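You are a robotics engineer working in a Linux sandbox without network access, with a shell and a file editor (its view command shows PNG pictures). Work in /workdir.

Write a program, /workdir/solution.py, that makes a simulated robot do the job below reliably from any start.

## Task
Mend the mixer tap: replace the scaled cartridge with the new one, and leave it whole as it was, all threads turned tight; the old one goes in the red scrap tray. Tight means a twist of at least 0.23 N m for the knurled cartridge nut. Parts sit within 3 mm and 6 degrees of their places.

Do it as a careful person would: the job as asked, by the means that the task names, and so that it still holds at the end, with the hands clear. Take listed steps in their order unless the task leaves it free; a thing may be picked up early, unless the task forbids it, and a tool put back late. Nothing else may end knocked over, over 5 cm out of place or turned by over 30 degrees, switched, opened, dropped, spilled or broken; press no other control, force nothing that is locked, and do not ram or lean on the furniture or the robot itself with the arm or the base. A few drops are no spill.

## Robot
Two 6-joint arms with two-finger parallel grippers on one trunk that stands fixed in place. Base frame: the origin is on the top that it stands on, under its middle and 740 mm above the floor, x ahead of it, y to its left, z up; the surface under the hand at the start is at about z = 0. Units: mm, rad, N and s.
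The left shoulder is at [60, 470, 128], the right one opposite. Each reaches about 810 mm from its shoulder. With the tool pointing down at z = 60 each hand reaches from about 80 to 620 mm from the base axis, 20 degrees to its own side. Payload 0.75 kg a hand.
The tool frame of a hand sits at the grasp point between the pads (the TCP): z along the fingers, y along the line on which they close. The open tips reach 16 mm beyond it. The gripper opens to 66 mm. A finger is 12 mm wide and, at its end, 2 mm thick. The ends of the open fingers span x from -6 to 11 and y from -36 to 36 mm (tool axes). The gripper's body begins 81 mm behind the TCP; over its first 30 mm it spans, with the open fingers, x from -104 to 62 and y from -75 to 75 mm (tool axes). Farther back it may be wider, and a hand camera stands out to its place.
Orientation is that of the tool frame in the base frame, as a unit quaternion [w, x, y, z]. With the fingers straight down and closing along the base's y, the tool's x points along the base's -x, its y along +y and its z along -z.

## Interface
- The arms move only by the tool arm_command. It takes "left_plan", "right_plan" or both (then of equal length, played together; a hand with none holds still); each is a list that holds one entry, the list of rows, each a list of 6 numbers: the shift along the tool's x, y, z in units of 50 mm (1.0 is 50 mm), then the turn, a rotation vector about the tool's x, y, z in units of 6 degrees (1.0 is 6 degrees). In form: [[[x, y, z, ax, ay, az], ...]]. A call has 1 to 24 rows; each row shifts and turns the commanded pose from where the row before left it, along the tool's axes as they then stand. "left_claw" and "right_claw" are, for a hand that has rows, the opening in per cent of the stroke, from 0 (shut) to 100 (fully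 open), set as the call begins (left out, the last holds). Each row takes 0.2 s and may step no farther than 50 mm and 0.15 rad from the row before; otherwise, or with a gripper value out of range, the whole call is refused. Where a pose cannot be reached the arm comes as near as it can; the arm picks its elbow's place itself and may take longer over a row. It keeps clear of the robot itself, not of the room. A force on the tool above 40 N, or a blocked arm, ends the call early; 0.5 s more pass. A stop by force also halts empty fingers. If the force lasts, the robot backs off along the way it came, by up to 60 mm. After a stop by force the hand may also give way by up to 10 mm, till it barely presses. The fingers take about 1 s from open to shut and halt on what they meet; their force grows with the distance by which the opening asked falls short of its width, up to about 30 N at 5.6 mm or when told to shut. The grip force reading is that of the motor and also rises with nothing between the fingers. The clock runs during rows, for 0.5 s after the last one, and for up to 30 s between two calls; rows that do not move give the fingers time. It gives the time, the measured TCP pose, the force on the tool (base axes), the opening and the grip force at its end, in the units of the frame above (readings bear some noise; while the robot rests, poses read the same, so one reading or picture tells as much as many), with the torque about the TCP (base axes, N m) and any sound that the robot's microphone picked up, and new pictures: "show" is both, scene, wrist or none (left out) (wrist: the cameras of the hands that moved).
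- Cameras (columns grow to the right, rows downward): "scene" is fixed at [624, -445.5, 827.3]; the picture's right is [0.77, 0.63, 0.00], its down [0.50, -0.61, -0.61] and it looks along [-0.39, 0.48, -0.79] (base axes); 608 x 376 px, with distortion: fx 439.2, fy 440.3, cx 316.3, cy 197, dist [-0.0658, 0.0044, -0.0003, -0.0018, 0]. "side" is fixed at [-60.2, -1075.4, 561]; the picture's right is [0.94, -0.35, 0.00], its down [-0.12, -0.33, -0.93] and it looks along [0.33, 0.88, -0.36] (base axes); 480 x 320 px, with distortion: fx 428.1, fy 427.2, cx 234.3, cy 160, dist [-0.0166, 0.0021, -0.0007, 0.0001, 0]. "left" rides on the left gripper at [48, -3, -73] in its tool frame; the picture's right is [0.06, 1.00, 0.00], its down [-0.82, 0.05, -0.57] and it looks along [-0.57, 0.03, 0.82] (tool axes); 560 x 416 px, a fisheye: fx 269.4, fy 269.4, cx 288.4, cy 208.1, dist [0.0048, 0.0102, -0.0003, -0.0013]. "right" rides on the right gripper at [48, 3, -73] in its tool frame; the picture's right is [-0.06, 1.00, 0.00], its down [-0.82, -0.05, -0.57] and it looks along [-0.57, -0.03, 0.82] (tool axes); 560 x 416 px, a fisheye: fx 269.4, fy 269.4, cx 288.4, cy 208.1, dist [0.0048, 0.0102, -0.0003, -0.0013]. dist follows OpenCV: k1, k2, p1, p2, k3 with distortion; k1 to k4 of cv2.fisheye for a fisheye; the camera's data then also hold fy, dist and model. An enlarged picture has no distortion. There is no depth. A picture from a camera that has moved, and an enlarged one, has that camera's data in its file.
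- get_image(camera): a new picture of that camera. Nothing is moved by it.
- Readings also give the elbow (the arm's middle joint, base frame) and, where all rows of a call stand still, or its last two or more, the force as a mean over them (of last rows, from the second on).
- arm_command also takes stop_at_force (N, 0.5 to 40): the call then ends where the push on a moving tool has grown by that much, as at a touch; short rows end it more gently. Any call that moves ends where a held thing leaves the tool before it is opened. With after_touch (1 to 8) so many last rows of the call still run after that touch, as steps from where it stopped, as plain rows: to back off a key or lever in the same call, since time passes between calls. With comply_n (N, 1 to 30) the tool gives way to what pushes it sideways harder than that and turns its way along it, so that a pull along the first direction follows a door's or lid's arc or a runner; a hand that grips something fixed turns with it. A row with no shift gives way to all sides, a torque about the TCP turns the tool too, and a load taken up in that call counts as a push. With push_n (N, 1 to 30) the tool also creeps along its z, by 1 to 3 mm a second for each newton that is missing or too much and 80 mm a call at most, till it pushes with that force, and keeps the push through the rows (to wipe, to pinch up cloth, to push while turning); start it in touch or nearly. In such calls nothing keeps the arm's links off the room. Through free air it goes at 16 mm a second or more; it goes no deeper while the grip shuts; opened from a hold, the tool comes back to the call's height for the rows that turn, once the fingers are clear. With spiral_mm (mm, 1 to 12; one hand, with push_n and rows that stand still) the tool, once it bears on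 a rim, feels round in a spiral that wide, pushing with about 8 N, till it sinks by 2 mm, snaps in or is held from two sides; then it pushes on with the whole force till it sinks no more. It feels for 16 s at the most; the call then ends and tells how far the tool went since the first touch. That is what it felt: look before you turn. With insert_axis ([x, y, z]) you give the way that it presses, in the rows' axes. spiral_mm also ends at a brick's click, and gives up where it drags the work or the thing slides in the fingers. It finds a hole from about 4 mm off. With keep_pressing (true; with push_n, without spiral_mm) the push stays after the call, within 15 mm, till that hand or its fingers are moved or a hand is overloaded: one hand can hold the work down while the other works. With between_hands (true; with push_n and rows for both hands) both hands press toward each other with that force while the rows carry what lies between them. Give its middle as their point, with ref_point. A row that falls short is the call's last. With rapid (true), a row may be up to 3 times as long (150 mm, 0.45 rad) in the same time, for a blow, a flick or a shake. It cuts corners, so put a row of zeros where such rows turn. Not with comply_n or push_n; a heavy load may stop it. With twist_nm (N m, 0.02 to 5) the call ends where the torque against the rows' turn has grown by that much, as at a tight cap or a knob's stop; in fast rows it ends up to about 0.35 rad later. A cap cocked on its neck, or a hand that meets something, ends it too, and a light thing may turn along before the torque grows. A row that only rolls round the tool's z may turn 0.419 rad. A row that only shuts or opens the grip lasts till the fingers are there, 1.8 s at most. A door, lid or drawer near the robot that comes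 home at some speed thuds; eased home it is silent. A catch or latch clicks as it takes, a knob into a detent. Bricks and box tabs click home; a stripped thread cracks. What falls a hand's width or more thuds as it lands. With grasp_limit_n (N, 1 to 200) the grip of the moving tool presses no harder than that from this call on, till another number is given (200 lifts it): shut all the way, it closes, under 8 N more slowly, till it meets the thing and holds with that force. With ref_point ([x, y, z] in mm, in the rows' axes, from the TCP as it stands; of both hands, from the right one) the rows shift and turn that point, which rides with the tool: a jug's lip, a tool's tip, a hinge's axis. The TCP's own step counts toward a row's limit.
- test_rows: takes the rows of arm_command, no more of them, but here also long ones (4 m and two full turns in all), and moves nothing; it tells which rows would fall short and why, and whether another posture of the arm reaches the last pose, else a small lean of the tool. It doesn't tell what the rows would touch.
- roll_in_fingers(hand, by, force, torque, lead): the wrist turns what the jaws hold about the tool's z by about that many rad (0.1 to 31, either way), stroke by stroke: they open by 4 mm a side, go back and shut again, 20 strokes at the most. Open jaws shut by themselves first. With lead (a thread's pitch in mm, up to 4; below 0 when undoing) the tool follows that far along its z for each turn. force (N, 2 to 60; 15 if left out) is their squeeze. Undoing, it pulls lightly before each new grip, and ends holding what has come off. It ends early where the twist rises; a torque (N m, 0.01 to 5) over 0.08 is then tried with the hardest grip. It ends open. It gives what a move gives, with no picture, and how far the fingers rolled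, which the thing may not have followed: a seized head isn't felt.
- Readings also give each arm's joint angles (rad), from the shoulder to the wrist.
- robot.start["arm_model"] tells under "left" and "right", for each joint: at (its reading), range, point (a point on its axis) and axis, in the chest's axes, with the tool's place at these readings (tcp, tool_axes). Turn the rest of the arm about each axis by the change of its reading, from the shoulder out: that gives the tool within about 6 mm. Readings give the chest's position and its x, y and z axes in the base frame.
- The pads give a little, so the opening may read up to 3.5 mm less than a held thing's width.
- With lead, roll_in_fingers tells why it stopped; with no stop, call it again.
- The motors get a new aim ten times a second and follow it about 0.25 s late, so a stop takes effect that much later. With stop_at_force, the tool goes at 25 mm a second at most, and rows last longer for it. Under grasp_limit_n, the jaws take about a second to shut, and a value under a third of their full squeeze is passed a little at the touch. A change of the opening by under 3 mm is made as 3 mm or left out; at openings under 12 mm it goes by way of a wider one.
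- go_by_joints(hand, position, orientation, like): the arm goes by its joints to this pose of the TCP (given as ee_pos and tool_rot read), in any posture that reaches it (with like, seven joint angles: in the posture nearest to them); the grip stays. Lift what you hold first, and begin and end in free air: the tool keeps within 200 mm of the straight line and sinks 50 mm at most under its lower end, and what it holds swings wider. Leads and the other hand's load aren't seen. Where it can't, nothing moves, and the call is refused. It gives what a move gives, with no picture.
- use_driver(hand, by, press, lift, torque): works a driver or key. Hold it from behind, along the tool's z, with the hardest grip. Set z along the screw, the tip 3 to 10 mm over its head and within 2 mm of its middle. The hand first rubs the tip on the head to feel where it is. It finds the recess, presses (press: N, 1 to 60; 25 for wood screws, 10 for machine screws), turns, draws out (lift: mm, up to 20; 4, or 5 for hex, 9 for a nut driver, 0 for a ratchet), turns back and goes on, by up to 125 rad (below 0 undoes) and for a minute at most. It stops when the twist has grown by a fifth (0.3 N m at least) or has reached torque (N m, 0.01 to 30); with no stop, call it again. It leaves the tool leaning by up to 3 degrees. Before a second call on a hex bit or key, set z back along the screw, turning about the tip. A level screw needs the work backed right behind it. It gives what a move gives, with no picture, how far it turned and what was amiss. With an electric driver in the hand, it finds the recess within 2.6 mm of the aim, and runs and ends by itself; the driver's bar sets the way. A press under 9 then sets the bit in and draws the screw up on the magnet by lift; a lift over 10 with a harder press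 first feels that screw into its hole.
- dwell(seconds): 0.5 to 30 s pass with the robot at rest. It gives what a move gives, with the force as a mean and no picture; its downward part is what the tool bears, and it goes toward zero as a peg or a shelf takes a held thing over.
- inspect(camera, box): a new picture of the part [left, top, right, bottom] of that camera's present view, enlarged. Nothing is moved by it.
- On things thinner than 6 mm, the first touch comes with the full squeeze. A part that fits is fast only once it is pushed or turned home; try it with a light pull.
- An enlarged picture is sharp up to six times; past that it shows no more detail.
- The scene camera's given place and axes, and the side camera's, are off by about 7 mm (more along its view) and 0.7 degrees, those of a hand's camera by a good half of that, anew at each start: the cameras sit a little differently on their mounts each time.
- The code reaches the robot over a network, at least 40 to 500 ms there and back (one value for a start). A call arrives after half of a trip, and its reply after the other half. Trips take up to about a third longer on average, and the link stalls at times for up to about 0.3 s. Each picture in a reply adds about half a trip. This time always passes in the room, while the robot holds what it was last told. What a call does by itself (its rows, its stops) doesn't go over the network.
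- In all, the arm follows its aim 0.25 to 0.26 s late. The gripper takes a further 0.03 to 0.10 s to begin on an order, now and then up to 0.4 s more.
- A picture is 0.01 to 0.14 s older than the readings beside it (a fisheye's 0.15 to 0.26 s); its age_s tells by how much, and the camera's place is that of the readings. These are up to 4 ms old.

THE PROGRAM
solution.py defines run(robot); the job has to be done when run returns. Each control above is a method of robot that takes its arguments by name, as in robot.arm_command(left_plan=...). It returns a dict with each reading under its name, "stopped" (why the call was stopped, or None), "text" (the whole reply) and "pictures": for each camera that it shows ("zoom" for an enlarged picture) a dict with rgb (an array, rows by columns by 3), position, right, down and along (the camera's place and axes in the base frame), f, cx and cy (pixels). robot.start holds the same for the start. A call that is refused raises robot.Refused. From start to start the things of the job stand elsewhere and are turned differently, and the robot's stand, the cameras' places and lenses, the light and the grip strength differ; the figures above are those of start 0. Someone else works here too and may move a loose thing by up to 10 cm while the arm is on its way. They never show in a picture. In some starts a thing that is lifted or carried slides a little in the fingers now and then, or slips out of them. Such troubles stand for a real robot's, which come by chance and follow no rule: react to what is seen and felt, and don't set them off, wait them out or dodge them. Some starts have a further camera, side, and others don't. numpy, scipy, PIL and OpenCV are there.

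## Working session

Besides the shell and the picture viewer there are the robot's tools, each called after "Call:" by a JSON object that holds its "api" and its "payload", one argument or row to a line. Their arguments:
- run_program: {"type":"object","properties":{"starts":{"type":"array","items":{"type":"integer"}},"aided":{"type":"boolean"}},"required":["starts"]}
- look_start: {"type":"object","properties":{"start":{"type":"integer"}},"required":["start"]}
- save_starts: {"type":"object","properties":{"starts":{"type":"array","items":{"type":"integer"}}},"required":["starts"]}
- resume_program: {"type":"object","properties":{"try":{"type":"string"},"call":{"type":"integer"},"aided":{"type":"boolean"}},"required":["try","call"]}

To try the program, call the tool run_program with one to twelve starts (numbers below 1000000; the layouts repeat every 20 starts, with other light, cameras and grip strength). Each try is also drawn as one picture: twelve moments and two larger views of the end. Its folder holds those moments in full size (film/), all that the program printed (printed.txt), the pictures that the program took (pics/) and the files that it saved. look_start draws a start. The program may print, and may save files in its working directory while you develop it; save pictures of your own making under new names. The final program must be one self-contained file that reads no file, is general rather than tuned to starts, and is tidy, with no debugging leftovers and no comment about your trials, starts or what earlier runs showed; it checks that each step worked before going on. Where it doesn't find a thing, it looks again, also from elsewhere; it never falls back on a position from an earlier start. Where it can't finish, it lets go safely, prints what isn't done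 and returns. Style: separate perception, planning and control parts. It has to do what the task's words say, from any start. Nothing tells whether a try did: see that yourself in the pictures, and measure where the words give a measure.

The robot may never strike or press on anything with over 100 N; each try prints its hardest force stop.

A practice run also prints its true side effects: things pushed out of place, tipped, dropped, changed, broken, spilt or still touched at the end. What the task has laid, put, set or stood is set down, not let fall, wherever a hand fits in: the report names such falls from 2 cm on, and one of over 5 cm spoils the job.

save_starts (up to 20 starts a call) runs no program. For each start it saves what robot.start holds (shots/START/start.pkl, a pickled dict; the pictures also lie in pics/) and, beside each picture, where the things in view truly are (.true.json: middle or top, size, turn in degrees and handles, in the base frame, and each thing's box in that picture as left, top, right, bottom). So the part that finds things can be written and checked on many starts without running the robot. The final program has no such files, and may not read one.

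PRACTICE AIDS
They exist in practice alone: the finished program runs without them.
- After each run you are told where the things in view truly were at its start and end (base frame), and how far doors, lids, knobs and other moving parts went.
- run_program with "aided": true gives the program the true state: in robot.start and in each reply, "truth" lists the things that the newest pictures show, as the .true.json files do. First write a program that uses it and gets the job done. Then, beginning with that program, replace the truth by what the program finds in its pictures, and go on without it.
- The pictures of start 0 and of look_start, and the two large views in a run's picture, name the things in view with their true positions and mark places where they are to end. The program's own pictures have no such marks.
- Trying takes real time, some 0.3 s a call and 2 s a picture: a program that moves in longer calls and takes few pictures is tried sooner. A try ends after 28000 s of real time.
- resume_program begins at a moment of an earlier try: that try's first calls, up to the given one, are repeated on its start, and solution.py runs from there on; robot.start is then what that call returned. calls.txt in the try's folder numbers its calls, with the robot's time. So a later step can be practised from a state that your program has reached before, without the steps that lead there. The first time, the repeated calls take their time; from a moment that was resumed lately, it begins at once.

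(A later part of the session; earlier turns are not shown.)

View /workdir/runs/075_start234/film.png

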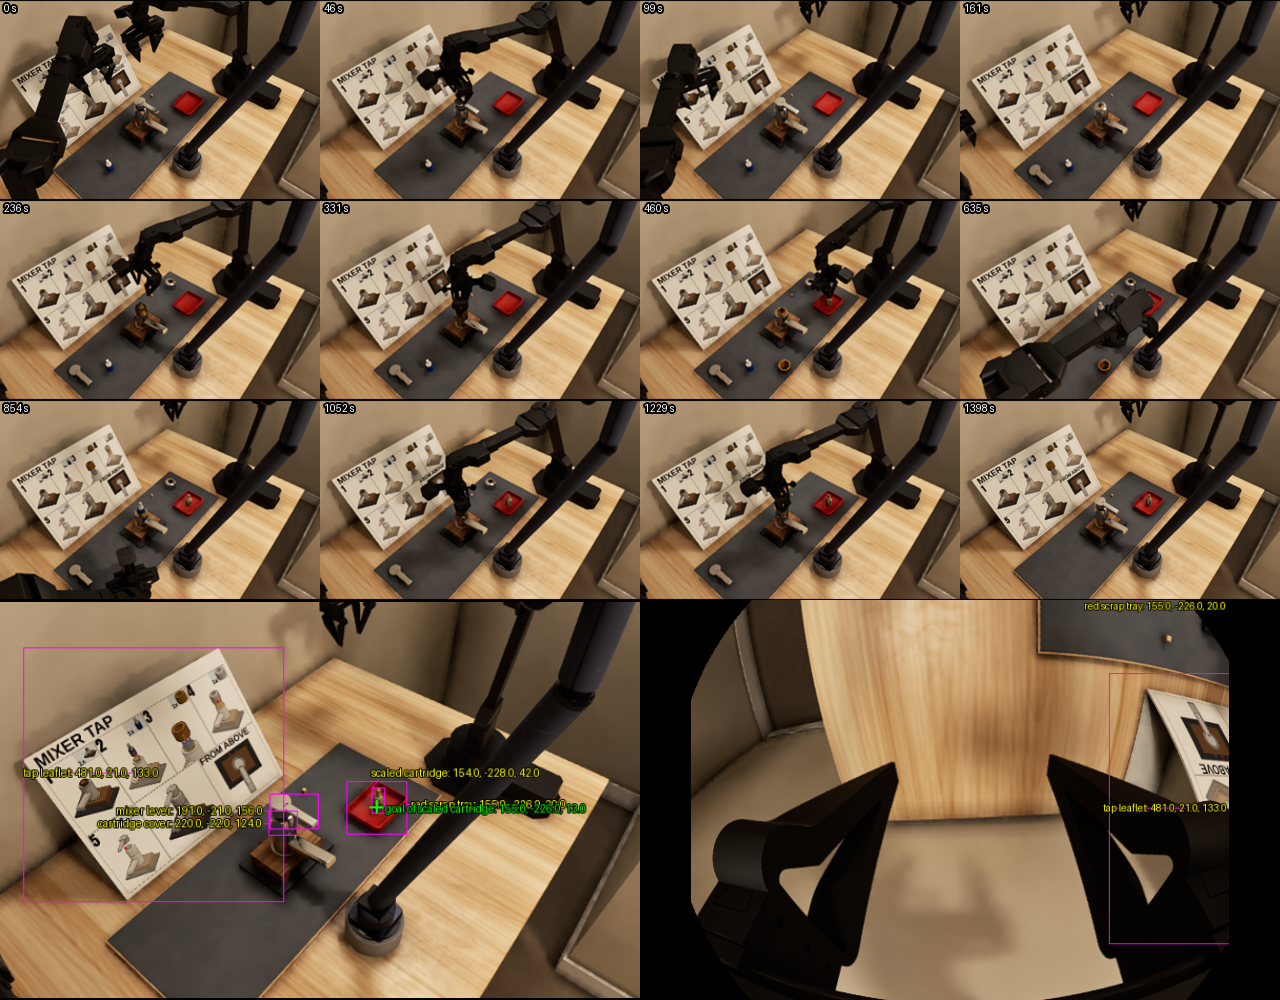

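```bash
cd /workdir; grep -v "arm_command$\|dwell$\|get_image$\|inspect$" runs/075_start234/calls.txt | head; awk 'NR>1 && $2-p>7 {printf "%s:%.0f(+%.0f) ", $1,$2,$2-p} {p=$2}' runs/075_start234/calls.txt; echo; grep -l "refused" runs/*/printed.txt; sed -n 1,58p src/c_chain.py
```

```text
26:78(+8) 30:89(+9) 174:346(+8) 204:406(+9) 292:570(+25) 295:603(+25) 297:628(+24) 305:670(+28) 326:730(+32) 359:810(+30) 393:878(+8) 488:1052(+8) 502:1082(+8) 614:1285(+12) 
runs/041_start93/printed.txt
runs/075_start234/printed.txt


# ----------------------------------------------------------------------------------------------------------------------
# Planning
# ----------------------------------------------------------------------------------------------------------------------

class Chain:
    """The kinematics of one arm. offsets and rest stand for what the arm's readings are known to be off by.

    spin is 1 if the last joint's angle grows counterclockwise, as seen from behind the tool, and -1 otherwise.
    """

    MARGIN = np.array([0.1, 0.1, 0.35, 0.1, 0.1, 0.1])

    def __init__(self, start, side, base):
        model = start["arm_model"][side]
        self.moving = [i for i, axis in enumerate(model["axis"]) if np.linalg.norm(axis) > 0.5]
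        chest = base @ frame(np.transpose(start["chest axes"]), start["chest position"])
        self.zero = np.array(model["at"])[self.moving]
        self.low, self.high = np.array(model["range"])[self.moving].T + [self.MARGIN, -self.MARGIN]
        self.low[1] = -0.2  # an upper arm that leans farther back could meet the room
        self.points = carry(chest, model["point"])[self.moving]
        self.axes = unit(model["axis"])[self.moving] @ chest[:3, :3].T
        self.tool = chest @ frame(Rotation.from_matrix(np.transpose(model["tool_axes"])).as_matrix(), model["tcp"])
        self.spin = -np.sign(self.axes[5] @ self.tool[:3, 2])
        self.offsets, self.rest = np.zeros(6), np.zeros(6)

    def forward(self, joints):
        """The tool's pose and its Jacobian."""
        rotation, shift, axes, points = np.eye(3), np.zeros(3), [], []
        for axis, point, angle in zip(self.axes, self.points, joints + self.offsets - self.zero):
            axes.append(rotation @ axis)
            points.append(rotation @ point + shift)
            rotation = rotation @ turn(axis * angle)
            shift = points[-1] - rotation @ point
        pose = nudged(frame(rotation, shift) @ self.tool, self.rest)
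        return pose, np.vstack([np.cross(axes, pose[:3, 3] - points).T, np.transpose(axes)])

    def solve(self, goal, joints=None):
        """The joint angles that come closest to the goal, and by how much they miss it."""
        scale, joints = np.repeat([1.0, 200.0], 3), (self.zero if joints is None else joints).copy()
        pose = self.forward(joints)[0]
        bearings = [np.arctan2(*(end[:2, 3] - self.points[0, :2])[::-1]) for end in (goal, pose)]
        swing = wrapped(bearings[0] - bearings[1])
        joints[0] += swing * np.sign(self.axes[0, 2])
        joints[5] = wrapped(joints[5] + self.spin * (yaw_of(goal @ inverse(pose)) - swing))
        for _ in range(20):
            pose, jacobian = self.forward(joints)
            miss, jacobian = gap(goal, pose) * scale, jacobian * scale[:, None]
            for _ in range(2):
                step = np.linalg.solve(jacobian.T @ jacobian + 25 * np.eye(6), jacobian.T @ miss)
                jacobian = jacobian * np.where(step < 0, joints > self.low, joints < self.high)
            joints, last = np.clip(joints + step / max(1, np.abs(step).max() / 0.4), self.low, self.high), joints
            if np.abs(joints - last).max() < 2e-4:
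                break
        return joints, np.linalg.norm(miss)

    def strain(self, poses):
```

```bash
cd /workdir; md5sum solution.py final_v10.py; wc -l solution.py; cd src; wc -l ?_*.py; grep -n "def plan_path" -A48 c_chain.py d_arm.py | head -90
```

```text
342b645ef3e3041750a62665c01c838b  solution.py
342b645ef3e3041750a62665c01c838b  final_v10.py
1637 solution.py
  100 a_geo.py
  244 b_scene.py
  273 b_see.py
   82 b_shapes.py
  243 c_chain.py
  195 d_arm.py
  500 e_job.py
   60 t_lib.py
 1697 total
c_chain.py:216:def plan_path(scene, hand, goal):
c_chain.py-217-    """Joint angles, a short step apart, that take the hand to the goal over the things in its way."""
c_chain.py-218-    start, (end, miss) = hand.joints, hand.chain.solve(goal)
c_chain.py-219-    if miss > 8:
c_chain.py-220-        raise Trouble(f"the {hand.name} cannot reach its goal")
c_chain.py-221-    points, others = hand.outline(), [thing for thing in scene.things if thing is not hand.load]
c_chain.py-222-
c_chain.py-223-    def room(path):
c_chain.py-224-        swept = np.concatenate([carry(hand.chain.forward(joints)[0], points) for joints in path])
c_chain.py-225-        return min(clearance(swept, others), swept[:, 2].min() - BOARD_TOP)
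c_chain.py-226-
c_chain.py-227-    least, options = min(4, room([start]) - 1), []
c_chain.py-228-    needed = max(least, min(ROOM, room([start]) - 1, room([end]) - 1))
c_chain.py-229-    for height in (0, max(hand.pose[2, 3], goal[2, 3]), 160, 190, 215, 240):
c_chain.py-230-        lifted = [hand.chain.solve(raised(pose, max(0, height - pose[2, 3])), joints)[0]
c_chain.py-231-                  for pose, joints in ((hand.pose, start), (goal, end))]
c_chain.py-232-        corners, path = [start, *lifted, end], []
c_chain.py-233-        for a, b in zip(corners, corners[1:]):
c_chain.py-234-            length = np.abs(b - a) @ [450, 450, 350, 180, 180, 0]
c_chain.py-235-            count = int(np.ceil(max(length / 25, np.abs(b - a).sum() / 0.11) - 0.05))
c_chain.py-236-            path += list(np.linspace(a, b, count + 1)[1:])
c_chain.py-237-        options.append((room(path + [end]), path))
c_chain.py-238-        if options[-1][0] >= needed:
c_chain.py-239-            return path
c_chain.py-240-    best, path = max(options, key=lambda option: option[0])
c_chain.py-241-    if best < least:
c_chain.py-242-        raise Trouble(f"the {hand.name} has no free way to its goal")
c_chain.py-243-    return path
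```

```bash
cd /workdir/src; cat d_arm.py
```

```text
# ----------------------------------------------------------------------------------------------------------------------
# Control: the hands
# ----------------------------------------------------------------------------------------------------------------------

class Hand(Thing):
    """One arm with its gripper and camera. Its pose is the true one: the readings, corrected by what the camera saw."""

    PLAY = np.array([1.2, 11.0, 3.0, 2.0, 2.5, 1.2]) * 1e-3
    DOUBT = np.array([0.015, 0.008, 0.008, 0.035, 0.035, 0.045, 10, 10, 5])  # of the joints' zeros and the arm's place
    STIFFNESS = np.array([100, 240, 170, 50, 150, 12]) * 1e3

    def __init__(self, robot, side, base, reply):
        super().__init__(side + " hand", Shape())
        self.robot, self.side, self.base = robot, side, base
        self.nominal, self.chain = Chain(robot.start, side, base), Chain(robot.start, side, base)
        self.normal, self.evidence = np.diag(self.DOUBT ** -2), np.zeros(9)
        self.slack, self.load, self.parked, self.heard = np.zeros(6), None, False, ""
        self.read(reply)
        self.lens = View(reply["pictures"][side])
        self.camera = Thing("camera", Shape(), base @ self.lens.pose)
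        self.camera.attach(self)

    def call(self, control, **arguments):
        try:
            return getattr(self.robot, control)(**arguments)
        except self.robot.Refused as refusal:
            raise Trouble(f"a call was refused: {refusal}")

    def read(self, reply):
        w, x, y, z = reply[self.side + "_tool_rot"]
        tool = self.base @ frame(Rotation.from_quat([x, y, z, w]).as_matrix(), reply[self.side + "_ee_pos"])
        joints = np.array(reply[self.side + "_joint angles"])[self.chain.moving]
        pose, jacobian = self.nominal.forward(joints)
        self.joints = joints + np.linalg.solve(jacobian, gap(tool, pose))
        self.pose = self.chain.forward(self.joints)[0]
        self.opening, self.wrist = reply[self.side + "_opening"], self.chain.spin * self.joints[5]
        self.push, self.twist = reply[self.side + "_contact_force"][2], reply[self.side + "_wrist_torque"][2]
        self.heard += str(reply.get("heard") or "")

    def learn(self, fully):
        """Takes the present pose, as a picture gave it, for right. A full view also tells of the joints' offsets."""
        if fully:
            pose, jacobian = self.nominal.forward(self.joints)
            weights = np.repeat([1.0, 250.0], 3)
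            slope = np.c_[jacobian, np.eye(6, 3)] * weights[:, None]
            self.normal += slope.T @ slope
            self.evidence += slope.T @ (gap(self.pose, pose) * weights)
            self.chain.offsets = np.linalg.solve(self.normal, self.evidence)[:6]
        self.chain.rest = np.zeros(6)
        self.chain.rest = gap(self.pose, self.chain.forward(self.joints)[0])

    def over(self, point, height, lean=0.0):
        """The pose at this height over the point, heading away from the shoulder."""
        return pointing_down([*point[:2], height], np.arctan2(*(point - self.chain.points[0])[1::-1]), lean)

    def outline(self):
        """Points on the outside of the hand and round what it holds."""
        points = hand_points(self.opening)
        if self.load:
            corners = [self.load.footprint + height * UP for height in (0, self.load.height)]
            points = np.concatenate([points, carry(self.load.pose, np.concatenate(corners))])
        return points

    def view(self, picture):
        view = View(picture)
        for outline in finger_outlines(self.opening):
            view.cover(carry(inverse(self.camera.pose), loop(outline, 3)[None, :, 0]), 0.012)
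        return view

    def settle(self):
        """Pictures are older than the readings, so the arm has to stand for a moment before one is taken."""
        self.read(self.call("dwell", seconds=0.6))

    def wide_view(self):
        return self.view(self.call("get_image", camera=self.side)["pictures"][self.side])

    def close_view(self, point, radius):
        seen_at = carry(inverse(self.camera.placed), point)
        half = min(130, self.lens.focal[0] * radius / np.linalg.norm(seen_at))
        middle = np.clip(self.lens.project(seen_at), half, self.lens.size - half)
        box = [int(value) for value in np.r_[middle - half, middle + half]]
        return self.view(self.call("inspect", camera=self.side, box=box)["pictures"]["zoom"])

    def run(self, rows, opening=None, **options):
        """Runs rows given in mm and rad; gives the reason if the call was stopped."""
        rows = (np.array(rows) / np.repeat([50, np.radians(6)], 3)).tolist()
        if opening is not None:
            options[self.side + "_claw"] = float(100 * opening / 66)
        reply = self.call("arm_command", **{self.side + "_plan": [rows]}, **options)
        self.read(reply)
        if reply["stopped"] or "push_n" in options:
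            self.slack[:] = 0
        if self.load and self.opening < self.load.width - 4:
            raise Trouble(f"the {self.load.name} slipped out of the fingers")
        return reply["stopped"]

    def set_fingers(self, opening):
        self.run(np.zeros((2, 6)), opening)

    def roll(self, angle, pace, **options):
        """Turns the last joint alone, counterclockwise as seen from above; gives the reason if it was stopped."""
        count = int(np.ceil(abs(angle) / pace))
        rows = grid(about_z=np.full(count, -angle / max(count, 1)))
        for first in range(0, count, 24):
            stopped = self.run(rows[first:first + 24], **options)
            if stopped:
                return stopped

    def _slack_after(self, travel, slack):
        """Friction leaves each joint behind its aim, by the slack, on the side from which it came."""
        ahead = np.sign(travel) * np.maximum(self.PLAY, np.sign(travel) * slack)
        return np.where(np.abs(travel) > 3e-4, ahead, slack)

    def _aim_at(self, aims, **options):
        """Leads the joints' aims through these angles; tells if it was stopped."""
        poses = [self.nominal.forward(aim)[0] for aim in [self.joints + self.slack, *aims]]
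        moves = [inverse(before) @ after for before, after in zip(poses, poses[1:])]
        stopped = self.run([np.r_[move[:3, 3], turn_of(move[:3, :3])] for move in moves], **options)
        if not stopped:
            self.slack = aims[-1] - self.joints
        return stopped

    def bear(self, force):
        """Sets the joints' aims off from where they stand, so that the hand bears straight up with this force."""
        torques = force * self.chain.forward(self.joints)[1][2]
        last = self.joints + self.slack
        aim = self.joints + torques / self.STIFFNESS + np.tanh(torques / 500) * self.PLAY
        return self._aim_at(np.linspace(last, aim, 3 + int(np.abs(aim - last).sum() / 0.04))[1:])

    def tug(self, by):
        """One brisk, short pull straight up; the inertia of what the load is stuck on keeps that in its place."""
        lift = self.chain.forward(self.joints)[1][2]
        give, aim = lift / self.STIFFNESS, self.joints + self.slack
        self._aim_at([aim + share * by * give / (lift @ give) for share in (1, 1, 1, 1, 1, 0.5, 0, 0)], rapid=True)

    def follow(self, path):
        """Moves through these joint angles, taking up the slack of joints that turn back; tells if it was stopped."""
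        for first in range(0, len(path), 24):
            start = joints = self.joints
            slack, aims = self.slack, []
            for goal in path[first:first + 24]:
                slack, joints = self._slack_after(goal - joints, slack), goal
                aims.append(joints + slack)
            stopped = self._aim_at(aims)
            if stopped:
                return stopped
            moved = np.abs(self.joints - start) > 1.5e-3
            self.slack = np.where(moved, np.sign(slack) * self.PLAY, self.slack).clip(-2 * self.PLAY, 2 * self.PLAY)

    def trim(self, change, point):
        """The joints' travel for a small change at the point, and the rise that it gives.

        A joint that has to turn back lands less surely, and is left alone if the others can do its work.
        """
        tolerance = np.array([0.3, 0.3, 1.5, 0.015, 0.015, 0.015])
        jacobian = self.chain.forward(self.joints)[1]
        jacobian[:3] += np.cross(jacobian[3:].T, point - self.pose[:3, 3]).T
        slope, wanted, options = jacobian / tolerance[:, None], change / tolerance, []
        for used in itertools.product((0, 1), repeat=6):
            part = slope * used
            travel = np.linalg.solve(part.T @ part + 100 * np.eye(6), part.T @ wanted)
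            doubt = 0.12 * self.PLAY * used + 0.25 * np.abs(self._slack_after(travel, self.slack) - self.slack)
            options.append((np.sum((part @ travel - wanted) ** 2) + np.sum((slope * doubt) ** 2), tuple(travel)))
        travel = np.array(min(options)[1])
        return travel, jacobian[2] @ travel

    def creep(self, goal, pace, tolerance=np.inf, force=13.0):
        """Brings the hand, or what it holds, up or down to the goal, keeping it in line; tells whether it got there.

        It gives up, and eases off, when the hand stays behind its aim against this force.
        """
        thing, owed, spare = self.load or self, 0.0, 3
        way = np.sign(goal[2, 3] - thing.placed[2, 3])
        while owed < 2 or (-way * self.push < force and owed < 2.5 * force):
            change, height = gap(goal, thing.placed), thing.placed[2, 3]
            if change[2] * way < 1.5:
                spare, overshot = spare - 1, change[2] * way < -2.5 - tolerance
                if spare < 0 or np.hypot(*change[:2]) < tolerance and not overshot:
                    return True
                way = -way if overshot else way
            change[2] = way * np.clip(change[2] * way, 0, pace)
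            travel, rise = self.trim(change, thing.placed[:3, 3])
            if self.follow(np.linspace(self.joints, self.joints + travel, 3 + int(np.abs(travel).sum() / 0.08))[1:]):
                return False
            asked, gained = max(rise * way, 0.5), max((thing.placed[2, 3] - height) * way, 0)
            owed = 0.0 if gained > 0.6 * asked and -way * self.push < 10 else max(0.0, owed + asked - gained)
        self.run(np.tile(np.r_[-way * owed / 4 * self.pose[2, :3], 0, 0, 0], (4, 1)))
        self.slack[:] = 0
        return False

    def press(self, force, **options):
        """Pushes straight down with this force."""
        return self.run(np.zeros((8, 6)), push_n=force, insert_axis=(-self.pose[2, :3]).tolist(), **options)
```

```bash
cd /workdir/runs; ls 075_234*; cat 075_234*/printed.txt; grep -n -i "refus" 075_234*/calls.txt | cut -c1-400; wc -l 075_234*/calls.txt; sed -n '1,3p' 075_234*/calls.txt | cut -c1-300
```

```text
ls: cannot access '075_234*': No such file or directory
cat: '075_234*/printed.txt': No such file or directory
grep: 075_234*/calls.txt: No such file or directory
wc: '075_234*/calls.txt': No such file or directory
sed: can't read 075_234*/calls.txt: No such file or directory
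```

```bash
cd /workdir/src; cat e_job.py
```

```text
# ----------------------------------------------------------------------------------------------------------------------
# Control: the job
# ----------------------------------------------------------------------------------------------------------------------

STANDING = [3, 3, 0, 0, 0, 2]
PROPPED = [3, 3, 1.5, 0.06, 0.06, 2]
MOUNTED = [1, 1, 2, 0.02, 0.02, 0.05]
THREADED = [0.3, 0.3, 1.5, 0, 0, 0]
CLAMPED = [0.8, 0.8, 0.3, 0, 0, 0.3]
HELD = [1.5, 0.5, 1.5, 0.01, 0.04, 0.02]
THREAD, STROKE, TIGHT = 19.0, 5.4, 0.40


class Job:
    """wound is the angle by which the nut is turned onto its thread, which is THREAD long."""

    def __init__(self, robot):
        self.robot, self.scene, self.hands = robot, Scene(), []
        self.wound, self.tugs = THREAD, 0

    # Looking

    def locate_hands(self, reply, board):
        """Makes hands that take the board to be at this pose, and scores how well their own pictures agree."""
        scene, score = Scene(), 0
        hands = [Hand(self.robot, side, inverse(board), reply) for side in ("left", "right")]
        for hand in hands:
            hand.camera.pose, reading = find_mount(hand.lens, hand.camera.pose, hand.opening), hand.pose
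            if hand.camera.pose is None:
                return 0, hands
            found = scene.locate_anew(hand.camera, hand.view(reply["pictures"][hand.side]))
            score += found[scene.board][1] + found[scene.tap][1] - 4 * np.linalg.norm(gap(hand.pose, reading)[:3])
            hand.learn(found[scene.tap][1] > 60 and not scene.misfit(found))
        return score, hands

    def survey(self):
        """Finds the board and where the hands truly are. For a further try the hands turn their cameras another way."""
        reply = self.robot.start
        for swing in (0, 4, -8, 12, -16):
            if swing:
                rows = [[[0, 0, 0, 0, 0, int(np.sign(swing))]] * abs(swing) + [[0] * 6] * 3]
                reply = self.robot.arm_command(left_plan=rows, right_plan=rows, show="both")
            boards = [find_board(View(picture)) for picture in reply["pictures"].values()]
            tries = [self.locate_hands(reply, board) for board in boards if board is not None]
            score, hands = max(tries + [(0, [])], key=lambda entry: entry[0])
            if score > 250:
                self.hands = hands
                return
        raise Fatal("the cameras do not show the tap on its board")

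    def calibrate(self):
        """Shows each hand the whole tap with the board round it, which tells best what its readings are off by."""
        for hand in self.hands:
            self.travel(hand, plan_view(hand, self.scene.tap.pose[:3, 3], 235))
            self.look(hand)

    def look(self, hand, focus=None, wide=True):
        """Takes pictures, an enlarged one if there is a thing to focus on, and corrects the hand's pose by them."""
        hand.settle()
        scene, views = self.scene, [hand.wide_view()] if wide else []
        if focus:
            views.append(hand.close_view(carry(focus.placed, 20 * UP), 100 if focus is scene.tray else 70))
        if not wide:
            scene.locate(hand.camera, views, 1.5)
        hand.learn(wide and scene.take_bearings(hand.camera, views))
        return views

    def sees(self, hand, thing, spread, wide=False):
        """Measures the thing anew; tells whether it is about where it was thought to be."""
        share = self.scene.measure(hand.camera, self.look(hand, thing, wide), thing, spread)
        hand.learn(False)
        return share >= FOUND or not wide and self.sees(hand, thing, spread, True)

    def check_load(self, hand, wide=False):
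        """Measures how the load sits in the fingers, also if it has slid or swung in them."""
        part = hand.load
        if not self.sees(hand, part, HELD if part.sides != 4 else HELD[:5] + [0], wide):
            swings = [frame(turn([0, angle, 0]), PADS) @ frame(position=-PADS) @ part.pose
                      for angle in steps(0.5, 0.125)]
            if not self.scene.best_of(hand.camera, self.look(hand, part), part, swings, [4, 0.5, 4, 0.01, 0.06, 0]):
                raise Trouble(f"the {part.name} has shifted in the fingers")
            hand.learn(False)

    def seek(self, hand, thing):
        view, radius = self.look(hand)[0], 75 if thing.sides > 2 else 120
        return any(self.scene.recognise(hand.camera, hand.close_view(place, radius), thing, place)
                   for place in self.scene.likely_places(hand.camera, view, thing))

    def seek_on_tap(self, hand, part):
        """Tells whether the part lies on the tap, straight or askew."""
        scene, before = self.scene, part.pose
        self.travel(hand, hand.over(scene.tap.pose[:3, 3], 215, 0.35))
        part.attach(scene.tap)
        part.pose = upright((part.seat + part.entry) / 2 * UP, yaw_of(part.pose))
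        scene.things.append(part)
        poses = [nudged(part.pose, tilt) for tilt in grid(about_x=steps(0.2, 0.2), about_y=steps(0.2, 0.2))]
        if scene.best_of(hand.camera, self.look(hand, part), part, poses, [2, 2, 6, 0.08, 0.08, 0.2]):
            return True
        scene.forget(part)
        part.pose = before
        return False

    def find(self, thing):
        """Searches for a thing whose place is not known, first from where the hands are and then from elsewhere."""
        scene = self.scene
        if thing in scene.things:
            return
        hands = sorted(self.hands, key=lambda hand: hand.parked)
        if scene.over_tap(thing) and any(self.seek_on_tap(hand, thing) for hand in hands):
            return
        if any(self.seek(hand, thing) for hand in hands if not hand.parked and hand.pose[2, 3] > 170):
            return
        last, points = thing.pose[:3, 3], grid([-190, -60, 70], [-250, -100, 100, 250])[:, :3]
        for point in [last] + sorted(points, key=lambda point: np.linalg.norm(point - last)):
            hand = self.hand_near(point)
            self.travel(hand, plan_view(hand, point), 66 if hand.load is None else None)
            if self.seek(hand, thing):
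                return
        raise Fatal(f"the {thing.name} is nowhere to be seen")

    # Moving

    def hand_near(self, point):
        """The hand that reaches over the point with the less stretched arm."""
        def stretch(hand):
            joints, miss = hand.chain.solve(hand.over(point, 160))
            return miss / 50 - joints[2]

        return min(self.hands, key=stretch)

    def park(self, hand):
        if not hand.parked:
            shoulder = hand.chain.points[0]
            goal = pointing_down([shoulder[0] + 330, shoulder[1] - 40 * np.sign(shoulder[1]), 240])
            hand.follow(plan_path(self.scene, hand, goal))
            hand.parked = True

    def travel(self, hand, goal, opening=None):
        for other in self.hands:
            if other is not hand:
                self.park(other)
        hand.parked = False
        if opening and abs(opening - hand.opening) > 3:
            hand.set_fingers(opening)
        stopped = hand.follow(plan_path(self.scene, hand, goal))
        if stopped:
            raise Trouble(f"the {hand.name} was stopped on its way: {stopped}")

    def back_off(self, hand):
        """Raises the hand till it, and what it holds, is clear of what stands around; tells whether it got there."""
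        others, rise = [thing for thing in self.scene.things if thing is not hand.load], max(0, 80 - hand.pose[2, 3])
        while rise < 120 and clearance(carry(raised(hand.pose, rise), hand.outline()), others) < 20:
            rise += 5
        return not rise or hand.creep(raised((hand.load or hand).placed, rise), 12)

    # Handling parts

    def approach(self, hand, part, grip):
        """Brings the open fingers round the part. The grip counts as failed till they are there."""
        planned, spread = resting(part) @ grip.pose, MOUNTED if part.parent is self.scene.tap else STANDING
        part.failed_grips.append(planned)
        self.travel(hand, raised(planned, lift_from(part, part.parent, self.scene)), opening_for(grip.width))
        for wide, height, pace, tolerance in ((True, 18, 20, 3), (False, 0, 6, 1.0)):
            if not self.sees(hand, part, spread, wide) and (part.stands or not self.sees(hand, part, PROPPED, True)):
                self.scene.forget(part)
                raise Trouble(f"the {part.name} is not where it was")
            goal = resting(part) @ grip.pose
            if np.abs(gap(goal, planned) / np.repeat([12, 0.4], 3)).max() > 1:
                raise Trouble(f"the {part.name} has moved")
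            if not hand.creep(raised(goal, height), pace, tolerance):
                raise Trouble(f"the fingers were held up on their way round the {part.name}")
        part.failed_grips.pop()

    def pick(self, part, places):
        """Takes the part with a grip that suits one of the places, and lifts it clear; gives the hand."""
        scene, plan = self.scene, plan_grip(self.scene, self.hands, part, resting(part), places)
        if plan is None:
            scene.forget(part)
            raise Trouble(f"no hand can take the {part.name} from where it is")
        hand, grip = plan
        self.approach(hand, part, grip)
        hand.set_fingers(0)
        if abs(hand.opening - grip.width) > 2:
            raise Trouble(f"the fingers did not close squarely on the {part.name}")
        holder, start, before = part.parent, part.placed, part.pose
        part.attach(hand)
        hand.load, part.width, part.laid = part, grip.width, False
        for each in self.hands:
            each.heard = ""
        if part.sides == 4 or holder is not scene.tap:  # the pads centre a loose part, and square up a square stem
            held, rotation = carry(grip.pose, PADS), grip.pose[:3, :3].T if part.sides == 4 else part.pose[:3, :3]
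            part.pose = frame(rotation, carry(part.pose, held) * [1, 0, 1] - rotation @ held)
        loose, pace = (self.loosen(hand, start), 10) if holder is scene.tap else (True, 30)
        if loose and hand.creep(raised(start, lift_from(part, holder, scene)), pace):
            return hand
        hand.creep(raised(part.placed, min(0, start[2, 3] + 4 - part.placed[2, 3])), 6)
        self.let_go(hand, holder)
        part.pose = before
        raise Trouble(f"the {part.name} does not come free")

    def loosen(self, hand, start):
        """Starts the load off the tap; tells whether it comes. A lever that is snapped on needs a tug."""
        if hand.load is not self.scene.lever:
            return hand.creep(raised(start, 6), 4)
        hand.bear(6)
        if hand.load.placed[2, 3] > start[2, 3] + 3:
            return True
        self.tugs += 1
        hand.tug(min(30 + 30 * self.tugs, 120))
        hand.bear(0)
        return "pop" in hand.heard or hand.load.placed[2, 3] > start[2, 3] + 25

    def let_go(self, hand, holder):
        part, hand.load, part.laid = hand.load, None, True
        part.attach(holder if holder is self.scene.tap else None)
        hand.set_fingers(opening_for(part.width))

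    def bring_over(self, hand, places):
        """Carries the load to above the best of the places; gives that place."""
        scene, part = self.scene, hand.load
        holder, pose = plan_place(scene, hand, part, Grip(inverse(part.pose), part.width), places)[1]
        self.travel(hand, raised(holder.placed @ pose, lift_from(part, holder, scene)) @ inverse(part.pose))
        return holder, pose

    def set_down(self, hand, holder, pose):
        """Lowers the load to its place, lets it go and takes the hand away."""
        lift = lift_from(hand.load, holder, self.scene)
        if holder is self.scene.tap:
            self.insert(hand, pose)
        else:
            hand.creep(raised(holder.placed @ pose, 14), 25)
            hand.creep(raised(holder.placed @ pose, -0.5), 6)
        self.let_go(hand, holder)
        hand.creep(raised(hand.pose, 18), 9)
        hand.creep(raised(hand.pose, lift - 18), 40)

    def insert(self, hand, pose):
        """Lowers the held part onto the tap, feeling for the way in if it meets a rim."""
        part, tap = hand.load, self.scene.tap

        def goal(height):
            return tap.placed @ raised(pose, height - part.seat)

        for again in (False, True):
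            hand.creep(goal(part.entry + 10), 8)
            self.check_load(hand, again)
            hand.creep(goal(part.entry + 3), 3, 0.6)
            if not hand.creep(goal(part.rest + 0.5), 3) and part.placed[2, 3] > part.rest + 2.5:
                hand.press(6, spiral_mm=3)
                hand.roll(gap(goal(0), part.placed)[5], 0.03, twist_nm=0.15)
            if part.placed[2, 3] < part.rest + 3.5:
                return
        raise Trouble(f"the {part.name} does not go into its place")

    def move(self, part, places):
        """Takes the part to the best of the places, each a holder and a pose in its frame, and sees it there."""
        scene, hand = self.scene, self.pick(part, places)
        holder, pose = self.bring_over(hand, places)
        if holder is scene.tray and not self.sees(hand, holder, STANDING, wide=True):
            scene.forget(holder)
            self.find(holder)
            holder, pose = self.bring_over(hand, places)
            self.sees(hand, holder, STANDING, wide=True)
        self.check_load(hand, wide=holder is not scene.tray)
        self.set_down(hand, holder, pose)
        if holder is not scene.tap:
            part.pose = holder.placed @ pose
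        if 0.1 < tilt_of(pose) < 1.4:  # let go on its edge, the part drops onto its foot and is sought anew
            scene.forget(part)
        elif not self.sees(hand, part, MOUNTED if holder is scene.tap else STANDING):
            scene.forget(part)
            raise Trouble(f"the {part.name} is not where it was put")

    def stand_up(self, part):
        """Sets a part that has fallen over upright again, in several moves if that cannot be done in one."""
        for limit in range(70, 200, 30):
            self.find(part)
            if part.stands:
                return
            self.move(part, plan_stand_up(self.scene, self.hands, part, limit))
        raise Trouble(f"the {part.name} still lies on its side")

    # Turning the nut

    def see_nut(self, hand):
        nut = self.scene.nut
        nut.pose = upright(np.interp(self.wound, [0, THREAD], [nut.rest, nut.seat]) * UP)
        if not self.sees(hand, nut, THREADED, wide=True):
            self.scene.forget(nut)
            raise Trouble("the nut is not where its thread would have it")

    def over_nut(self):
        """Brings the nearer hand over the nut, with its fingers straight down."""
        scene, hand = self.scene, self.hand_near(self.scene.tap.pose[:3, 3])
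        self.travel(hand, hand.over(scene.tap.pose[:3, 3], 200, 0.2), 66)
        self.see_nut(hand)
        self.travel(hand, hand.over(scene.tap.pose[:3, 3], 160))
        return hand

    def grip_nut(self, hand, wrist, offset):
        """Grips the nut anew with the last joint at this angle, the nut's axis offset mm from that of the joint."""
        nut = self.scene.nut
        if hand.opening < 50:
            hand.set_fingers(54)
        hand.roll(wrist - hand.wrist, 0.4)
        self.see_nut(hand)
        heading = yaw_of(hand.pose @ inverse(pointing_down((0, 0, 0))))
        grip = grip_on(nut.holds[0], heading, 0, np.array([offset, 0, PADS[2]]))
        hand.creep(upright(nut.placed[:3, 3]) @ grip.pose, 6, 0.6)
        hand.set_fingers(0)
        if abs(hand.opening - nut.width) > 2:
            raise Trouble("the fingers did not close on the nut")

    def turn_nut(self, hand, angle, pace, **options):
        before = hand.wrist
        stopped = hand.roll(angle, pace, **options)
        self.wound -= hand.wrist - before
        if hand.opening < self.scene.nut.width - 4:
            raise Trouble("the nut slipped out of the fingers")
        return stopped

    def leave_nut(self, hand):
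        hand.set_fingers(66)
        hand.roll(-hand.wrist, 0.4)
        hand.creep(raised(hand.pose, 25), 15)

    def unscrew(self):
        nut = self.scene.nut
        self.wound = min(self.wound, np.interp(nut.pose[2, 3] - 1.5, [nut.seat, nut.rest], [THREAD, 0]))
        hand = self.over_nut()
        if self.wound > THREAD - 0.3:
            self.grip_nut(hand, -0.2, PADS[0])
            self.turn_nut(hand, 0.4, 0.05)
        for _ in range(max(1, int(np.ceil((self.wound + 2) / STROKE)))):
            self.grip_nut(hand, -STROKE / 2, 0.5)
            self.turn_nut(hand, STROKE, 0.25)
        self.leave_nut(hand)
        nut.pose = upright(nut.rest * UP)

    def run_down(self, hand):
        """Turns the nut on under a light push till it meets resistance, slowly near the end of its thread."""
        for _ in range(6):
            self.grip_nut(hand, STROKE / 2, 0.5)
            hand.bear(-2)
            brisk = np.clip(THREAD - 1.3 - self.wound, 0, STROKE)
            if (self.turn_nut(hand, -brisk, 0.12, twist_nm=0.15)
                    or self.turn_nut(hand, brisk - STROKE, 0.03, twist_nm=0.12)):
                return
        raise Trouble("the nut does not take on its thread")

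    # The steps

    def take_off(self, part):
        scene = self.scene
        self.find(part)
        if part.parent is scene.tap:
            if part is scene.nut and part.pose[2, 3] < part.rest + 1:
                self.unscrew()
            self.move(part, plan_spots(scene, self.hands, part, turned([np.eye(4)], part.turns)))

    def scrap(self):
        scene = self.scene
        self.find(scene.tray)
        self.find(scene.old)
        if not (scene.old.laid and scene.in_tray(carry(scene.old.placed, 20 * UP))):
            stances = turned([np.eye(4)] if scene.old.stands else scene.old.lying)
            self.move(scene.old, [(scene.tray, raised(stance, TRAY_FLOOR)) for stance in stances])

    def put_on(self, part):
        scene = self.scene
        self.stand_up(part)
        if scene.sits(part):
            return
        if part is scene.nut:
            self.wound = 0.0
        self.move(part, [(scene.tap, upright(part.seat * UP, yaw)) for yaw in part.turns])
        if not scene.sits(part):
            raise Trouble(f"the {part.name} does not sit in its place")
        part.pose = upright(part.rest * UP, yaw_of(part.pose))

    def tighten(self):
        """Tightens the nut till the wrist reads TIGHT, which leaves room for the friction in that reading."""
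        scene, nut, twists = self.scene, self.scene.nut, [0.0]
        if nut not in scene.things or not scene.sits(scene.new):
            self.take_off(nut)
        self.put_on(scene.new)
        self.put_on(nut)
        hand = self.over_nut()
        self.run_down(hand)
        self.grip_nut(hand, 0.3, PADS[0])
        while len(twists) < 24 and np.mean(twists[-2:]) < TIGHT - 0.02 * sum(twist > 0.3 for twist in twists):
            self.turn_nut(hand, -0.025, 0.025)
            twists.append(hand.twist)
        self.leave_nut(hand)
        if max(twists) < 0.3:
            raise Trouble("the nut is not tight yet")
        if not self.sees(hand, nut, THREADED) or nut.pose[2, 3] > nut.seat + 2:
            scene.forget(nut)
            raise Trouble("the nut has jammed above its seat")
        nut.pose, self.wound = upright(nut.seat * UP), THREAD
        if self.sees(hand, scene.new, CLAMPED) and not scene.sits(scene.new):
            raise Trouble("the cartridge has turned under the nut")

    def press_home(self):
        """Presses on the lever's hub with the fingertips till it snaps onto the stem."""
        scene, lever, hand = self.scene, self.scene.lever, self.hand_near(self.scene.tap.pose[:3, 3])

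        def over_hub(height, lean):
            tips = frame(position=[9 if lean else 4, 0, 16.5])
            return hand.over(scene.tap.pose[:3, 3], lever.seat + lever.height + height, lean) @ inverse(tips)

        def snapped():
            return any("snap" in each.heard for each in self.hands)

        self.put_on(lever)
        if snapped():
            return
        lean = min(np.radians([0, 4, 8]), key=lambda lean: hand.chain.strain([over_hub(8, lean)]) + 60 * lean)
        self.travel(hand, over_hub(25, 2 * lean), 66)
        self.sees(hand, lever, MOUNTED, wide=True)
        hand.set_fingers(14)
        hand.creep(over_hub(3, lean), 8, 1.0)
        for force in range(6, 30, 2):
            if hand.bear(-force) or snapped():
                break
        hand.bear(0)
        hand.creep(over_hub(25, 2 * lean), 15)
        hand.set_fingers(66)
        if not self.sees(hand, lever, MOUNTED):
            scene.forget(lever)
        if not (snapped() and scene.sits(lever)):
            raise Trouble("the lever has not snapped home in its place")

    # The course of the job

    def recover(self):
        """Brings the hands into free air and sets down what they still hold. What sticks on the tap is left there."""
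        for hand in self.hands:
            part = hand.load
            if part and (hand.opening < part.width - 4 or not self.back_off(hand) and self.scene.over_tap(part)):
                self.scene.forget(part)
                hand.load = None
            if not hand.parked and not hand.load:
                hand.set_fingers(min(66, hand.opening + 25))
                self.back_off(hand)
        for hand in self.hands:
            if hand.load:
                part = hand.load
                easiest = min(part.stances, key=lambda stance: (stance @ inverse(part.pose))[2, 2])
                self.set_down(hand, *self.bring_over(hand, plan_spots(self.scene, [hand], part, turned([easiest]))))
                self.scene.forget(part)

    def attempt(self, step, *arguments):
        for again in range(8):
            try:
                if again:
                    self.recover()
                return step(*arguments)
            except Trouble as trouble:
                print("Trouble:", trouble)
        raise Fatal("too many tries")

    def withdraw(self):
        self.recover()
        for hand in self.hands:
            self.park(hand)

    def run(self):
        scene = self.scene
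        plan = [("finding the tap", self.survey),
                ("calibrating the hands", self.calibrate),
                ("finding the scrap tray", self.find, scene.tray),
                ("finding the new cartridge", self.find, scene.new),
                ("taking the lever off", self.take_off, scene.lever),
                ("taking the cover off", self.take_off, scene.cover),
                ("taking the nut off", self.take_off, scene.nut),
                ("scrapping the old cartridge", self.scrap),
                ("fitting the new cartridge", self.put_on, scene.new),
                ("putting the nut on", self.put_on, scene.nut),
                ("tightening the nut", self.tighten),
                ("putting the cover on", self.put_on, scene.cover),
                ("putting the lever on", self.put_on, scene.lever),
                ("pressing the lever home", self.press_home)]
        try:
            while plan:
                self.attempt(*plan[0][1:])
                plan.pop(0)
            print("The tap is mended.")
        except Fatal as reason:
            print(f"Giving up: {reason}. Not done:", ", ".join(step[0] for step in plan))
        try:
            self.attempt(self.withdraw)
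        except Fatal:
            print("The hands could not be withdrawn.")


def run(robot):
    Job(robot).run()
```

```bash
cd /workdir/runs; ls | tail -14; d=$(ls -d 075*234*); echo $d; ls $d; cat $d/printed.txt; grep -n -i "refus" $d/calls.txt | cut -c1-400; wc -l $d/calls.txt; sed -n '1,5p' $d/calls.txt | cut -c1-300
```

```text
074_start231
074_start232
075_start233
075_start234
075_start235
075_start236
075_start237
075_start238
075_start239
075_start240
075_start241
075_start242
075_start243
075_start244
075_start234
calls.txt
film
film.png
pics
printed.txt
solution.py
Trouble: the nut slipped out of the fingers
Trouble: a call was refused: row 1 steps farther than a row can; nothing moved
Trouble: a call was refused: row 1 steps farther than a row can; nothing moved
Trouble: the fingers were held up on their way round the nut
Trouble: the fingers were held up on their way round the nut
Trouble: the lever is not where it was
The tap is mended.
679 075_start234/calls.txt
1 10.7 s arm_command
2 13.2 s arm_command
3 17.2 s arm_command
4 18.6 s dwell
5 18.9 s get_image
```

```bash
cd /workdir/runs; for d in 075_*; do echo "== $d $(wc -l < $d/calls.txt) $(tail -1 $d/calls.txt)"; grep -v "mended" $d/printed.txt; done; cat ../src/dbg.py | head -80
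```

```text
== 075_start233 549 549 845.4 s arm_command
Trouble: the lever slipped out of the fingers
== 075_start234 679 679 1398.1 s arm_command
Trouble: the nut slipped out of the fingers
Trouble: a call was refused: row 1 steps farther than a row can; nothing moved
Trouble: a call was refused: row 1 steps farther than a row can; nothing moved
Trouble: the fingers were held up on their way round the nut
Trouble: the fingers were held up on their way round the nut
Trouble: the lever is not where it was
== 075_start235 562 562 920.1 s arm_command
== 075_start236 542 542 872.0 s arm_command
== 075_start237 564 564 914.3 s arm_command
Trouble: the lever does not sit in its place
Trouble: the lever does not come free
== 075_start238 608 608 874.2 s arm_command
Trouble: the nut slipped out of the fingers
Trouble: the nut slipped out of the fingers
== 075_start239 561 561 1144.6 s arm_command
== 075_start240 551 551 945.9 s arm_command
Trouble: the lever is not where it was
== 075_start241 562 562 1098.7 s arm_command
Trouble: the nut is not where it was
== 075_start242 635 635 1006.4 s arm_command
Trouble: the nut slipped out of the fingers
== 075_start243 571 571 948.2 s arm_command
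Trouble: the nut is not where its thread would have it
Trouble: the new cartridge is not where it was
== 075_start244 580 580 967.6 s arm_command
Trouble: the new cartridge does not sit in its place


import pickle, time, traceback, functools
np.set_printoptions(precision=1,suppress=True,linewidth=220)
LOG=[]; EV=[]; DEPTH=[0]; JOB=[None]; T0=time.time()
def pack(r):
    r=dict(r)
    if r.get('pictures'): r['pictures']={c:dict(p,rgb=cv2.imencode('.png',np.asarray(p['rgb']))[1]) for c,p in r['pictures'].items()}
    return r
def state():
    j=JOB[0]
    if j is None: return None
    s=j.scene; S={t.name:(t.pose.copy(),t.parent and t.parent.name) for t in s.things}
    for h in j.hands: S[h.name]=(h.pose.copy(),h.camera.pose,h.opening)
    return S
class Spy:
    def __init__(s,robot): s._r=robot; s.start=robot.start; s.Refused=robot.Refused; LOG.append(('start',{},pack(robot.start),None))
    def __getattr__(s,name):
        def f(**k):
            st=state(); r=getattr(s._r,name)(**k); LOG.append((name,k,pack(r),st))
            x=extra(r) if name=='arm_command' else []
            if x: ev('  !! '+' | '.join(x)[:260])
            return r
        return f
def extra(r): return [l for l in r['text'].split('\n') if l and not l.startswith(('stops so far','left_','right_','chest','clock','left joints','right joints','truth','head pan'))]
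def ev(t): EV.append((len(LOG)-1,'  '*DEPTH[0]+t,state()))
def short(a):
    if isinstance(a,Thing): return a.name
    if isinstance(a,np.ndarray) and a.shape==(4,4): return '%s'%a[:3,3]
    if isinstance(a,Grip): return 'w%.0f z%s'%(a.width,a.pose[:3,2])
    if isinstance(a,(list,tuple,np.ndarray,View,Scene,Job)): return ''
    return '%.3g'%a if isinstance(a,float) else str(a)
def where(t): P=t.placed; return '%s y%.0f t%.1f'%(P[:3,3],57.3*yaw_of(P),57.3*tilt_of(P))
def trace(cls,name,after=None,head=True):
    f=getattr(cls,name)
    @functools.wraps(f)
    def g(self,*a,**k):
        t=name+'('+','.join(x for x in map(short,a) if x)+')'
        if head: ev(t); DEPTH[0]+=1
        try: r=f(self,*a,**k)
        finally: DEPTH[0]-=head
        if after: ev(('= ' if head else t+' ')+after(self,r,*a,**k))
        return r
    setattr(cls,name,g)
for n in 'survey calibrate pick insert move approach unscrew tighten grip_nut press_home recover stand_up seek seek_on_tap'.split():
    if hasattr(Job,n): trace(Job,n)
trace(Job,'travel',lambda s,r,h,g,*a,**k:'miss %s q %s'%(gap(g,h.pose)*[1,1,1,57,57,57],np.array2string(h.joints,precision=2)),False)
trace(Hand,'set_fingers',lambda s,r,*a:'-> %.1f at %s'%(s.opening,s.pose[:3,3]),False)
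trace(Hand,'press',lambda s,r,*a,**k:'%s %s'%(k,where(s.load or s)),False)
trace(Hand,'roll',lambda s,r,*a,**k:'q6 %.3f Tz %.2f at %s'%(s.joints[5],s.twist,s.pose[:3,3]),False)
trace(Hand,'bear',lambda s,r,*a:'%s F%.0f'%(s.pose[:3,3],s.push),False)
trace(Hand,'tug',lambda s,r,*a:'%s'%(s.pose[:3,3]),False)
trace(Scene,'take_bearings',lambda s,r,c,v:'bearings %s %s tap %s'%(r,c.parent.pose[:3,3],where(s.tap)),False)
trace(Scene,'follow_tap',lambda s,r,*a:where(s.tap))
trace(Scene,'recognise',lambda s,r,c,v,t,p:'%s %s'%(p,r),False)
_measure=Scene.measure
def measure(s,c,v,t,*a,**k):
    p=t.pose; r=_measure(s,c,v,t,*a,**k); ev('measure %s %.2f %s d%s'%(t.name,r,where(t),gap(t.pose,p)*[1,1,1,57,57,57])+(' inhand %s'%carry(t.pose,t.holds[0].pose[:3,3]) if isinstance(t.parent,Hand) else '')); return r
Scene.measure=measure
_locate=Scene.locate
def locate(s,c,v,*a,**k):
    p=c.parent.pose; r=_locate(s,c,v,*a,**k); ev('locate %s b %.2f/%d t %.2f/%d d%s tap %s %.1f'%('W' if v[0].fisheye else 'z',*r[s.board],*r[s.tap],gap(c.parent.pose,p)*[1,1,1,57,57,57],s.tap.pose[:2,3],57.3*yaw_of(s.tap.pose))); return r
Scene.locate=locate
_creep,_follow,TRACK=Hand.creep,Hand.follow,[]
def follow(s,*a,**k): r=_follow(s,*a,**k); TRACK.append(((s.load or s).placed,s.push)); return r
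def creep(s,goal,*a,**k):
    TRACK[:]=[((s.load or s).placed,s.push)]; r='exc'
    try: r=_creep(s,goal,*a,**k); return r
    finally: ev('creep %s %s: '%(goal[:3,3],r)+' '.join('%.1f/%.0f/%.1f%s'%(np.hypot(*g[:2]),-g[2],57*np.linalg.norm(g[3:]),'[F%.0f]'%f if abs(f)>9 else '') for g,f in((gap(goal,p),f) for p,f in TRACK)))
Hand.creep,Hand.follow=creep,follow
_init=Job.__init__
def init(s,robot): _init(s,robot); JOB[0]=s
Job.__init__=init
_print=print
def print(*a): ev('PRINT '+' '.join(map(str,a))); _print(len(LOG)-1,*a)
_run=run
def run(robot):
    try: _run(Spy(robot))
    except Exception: print(traceback.format_exc()[-1500:])
    finally:
```

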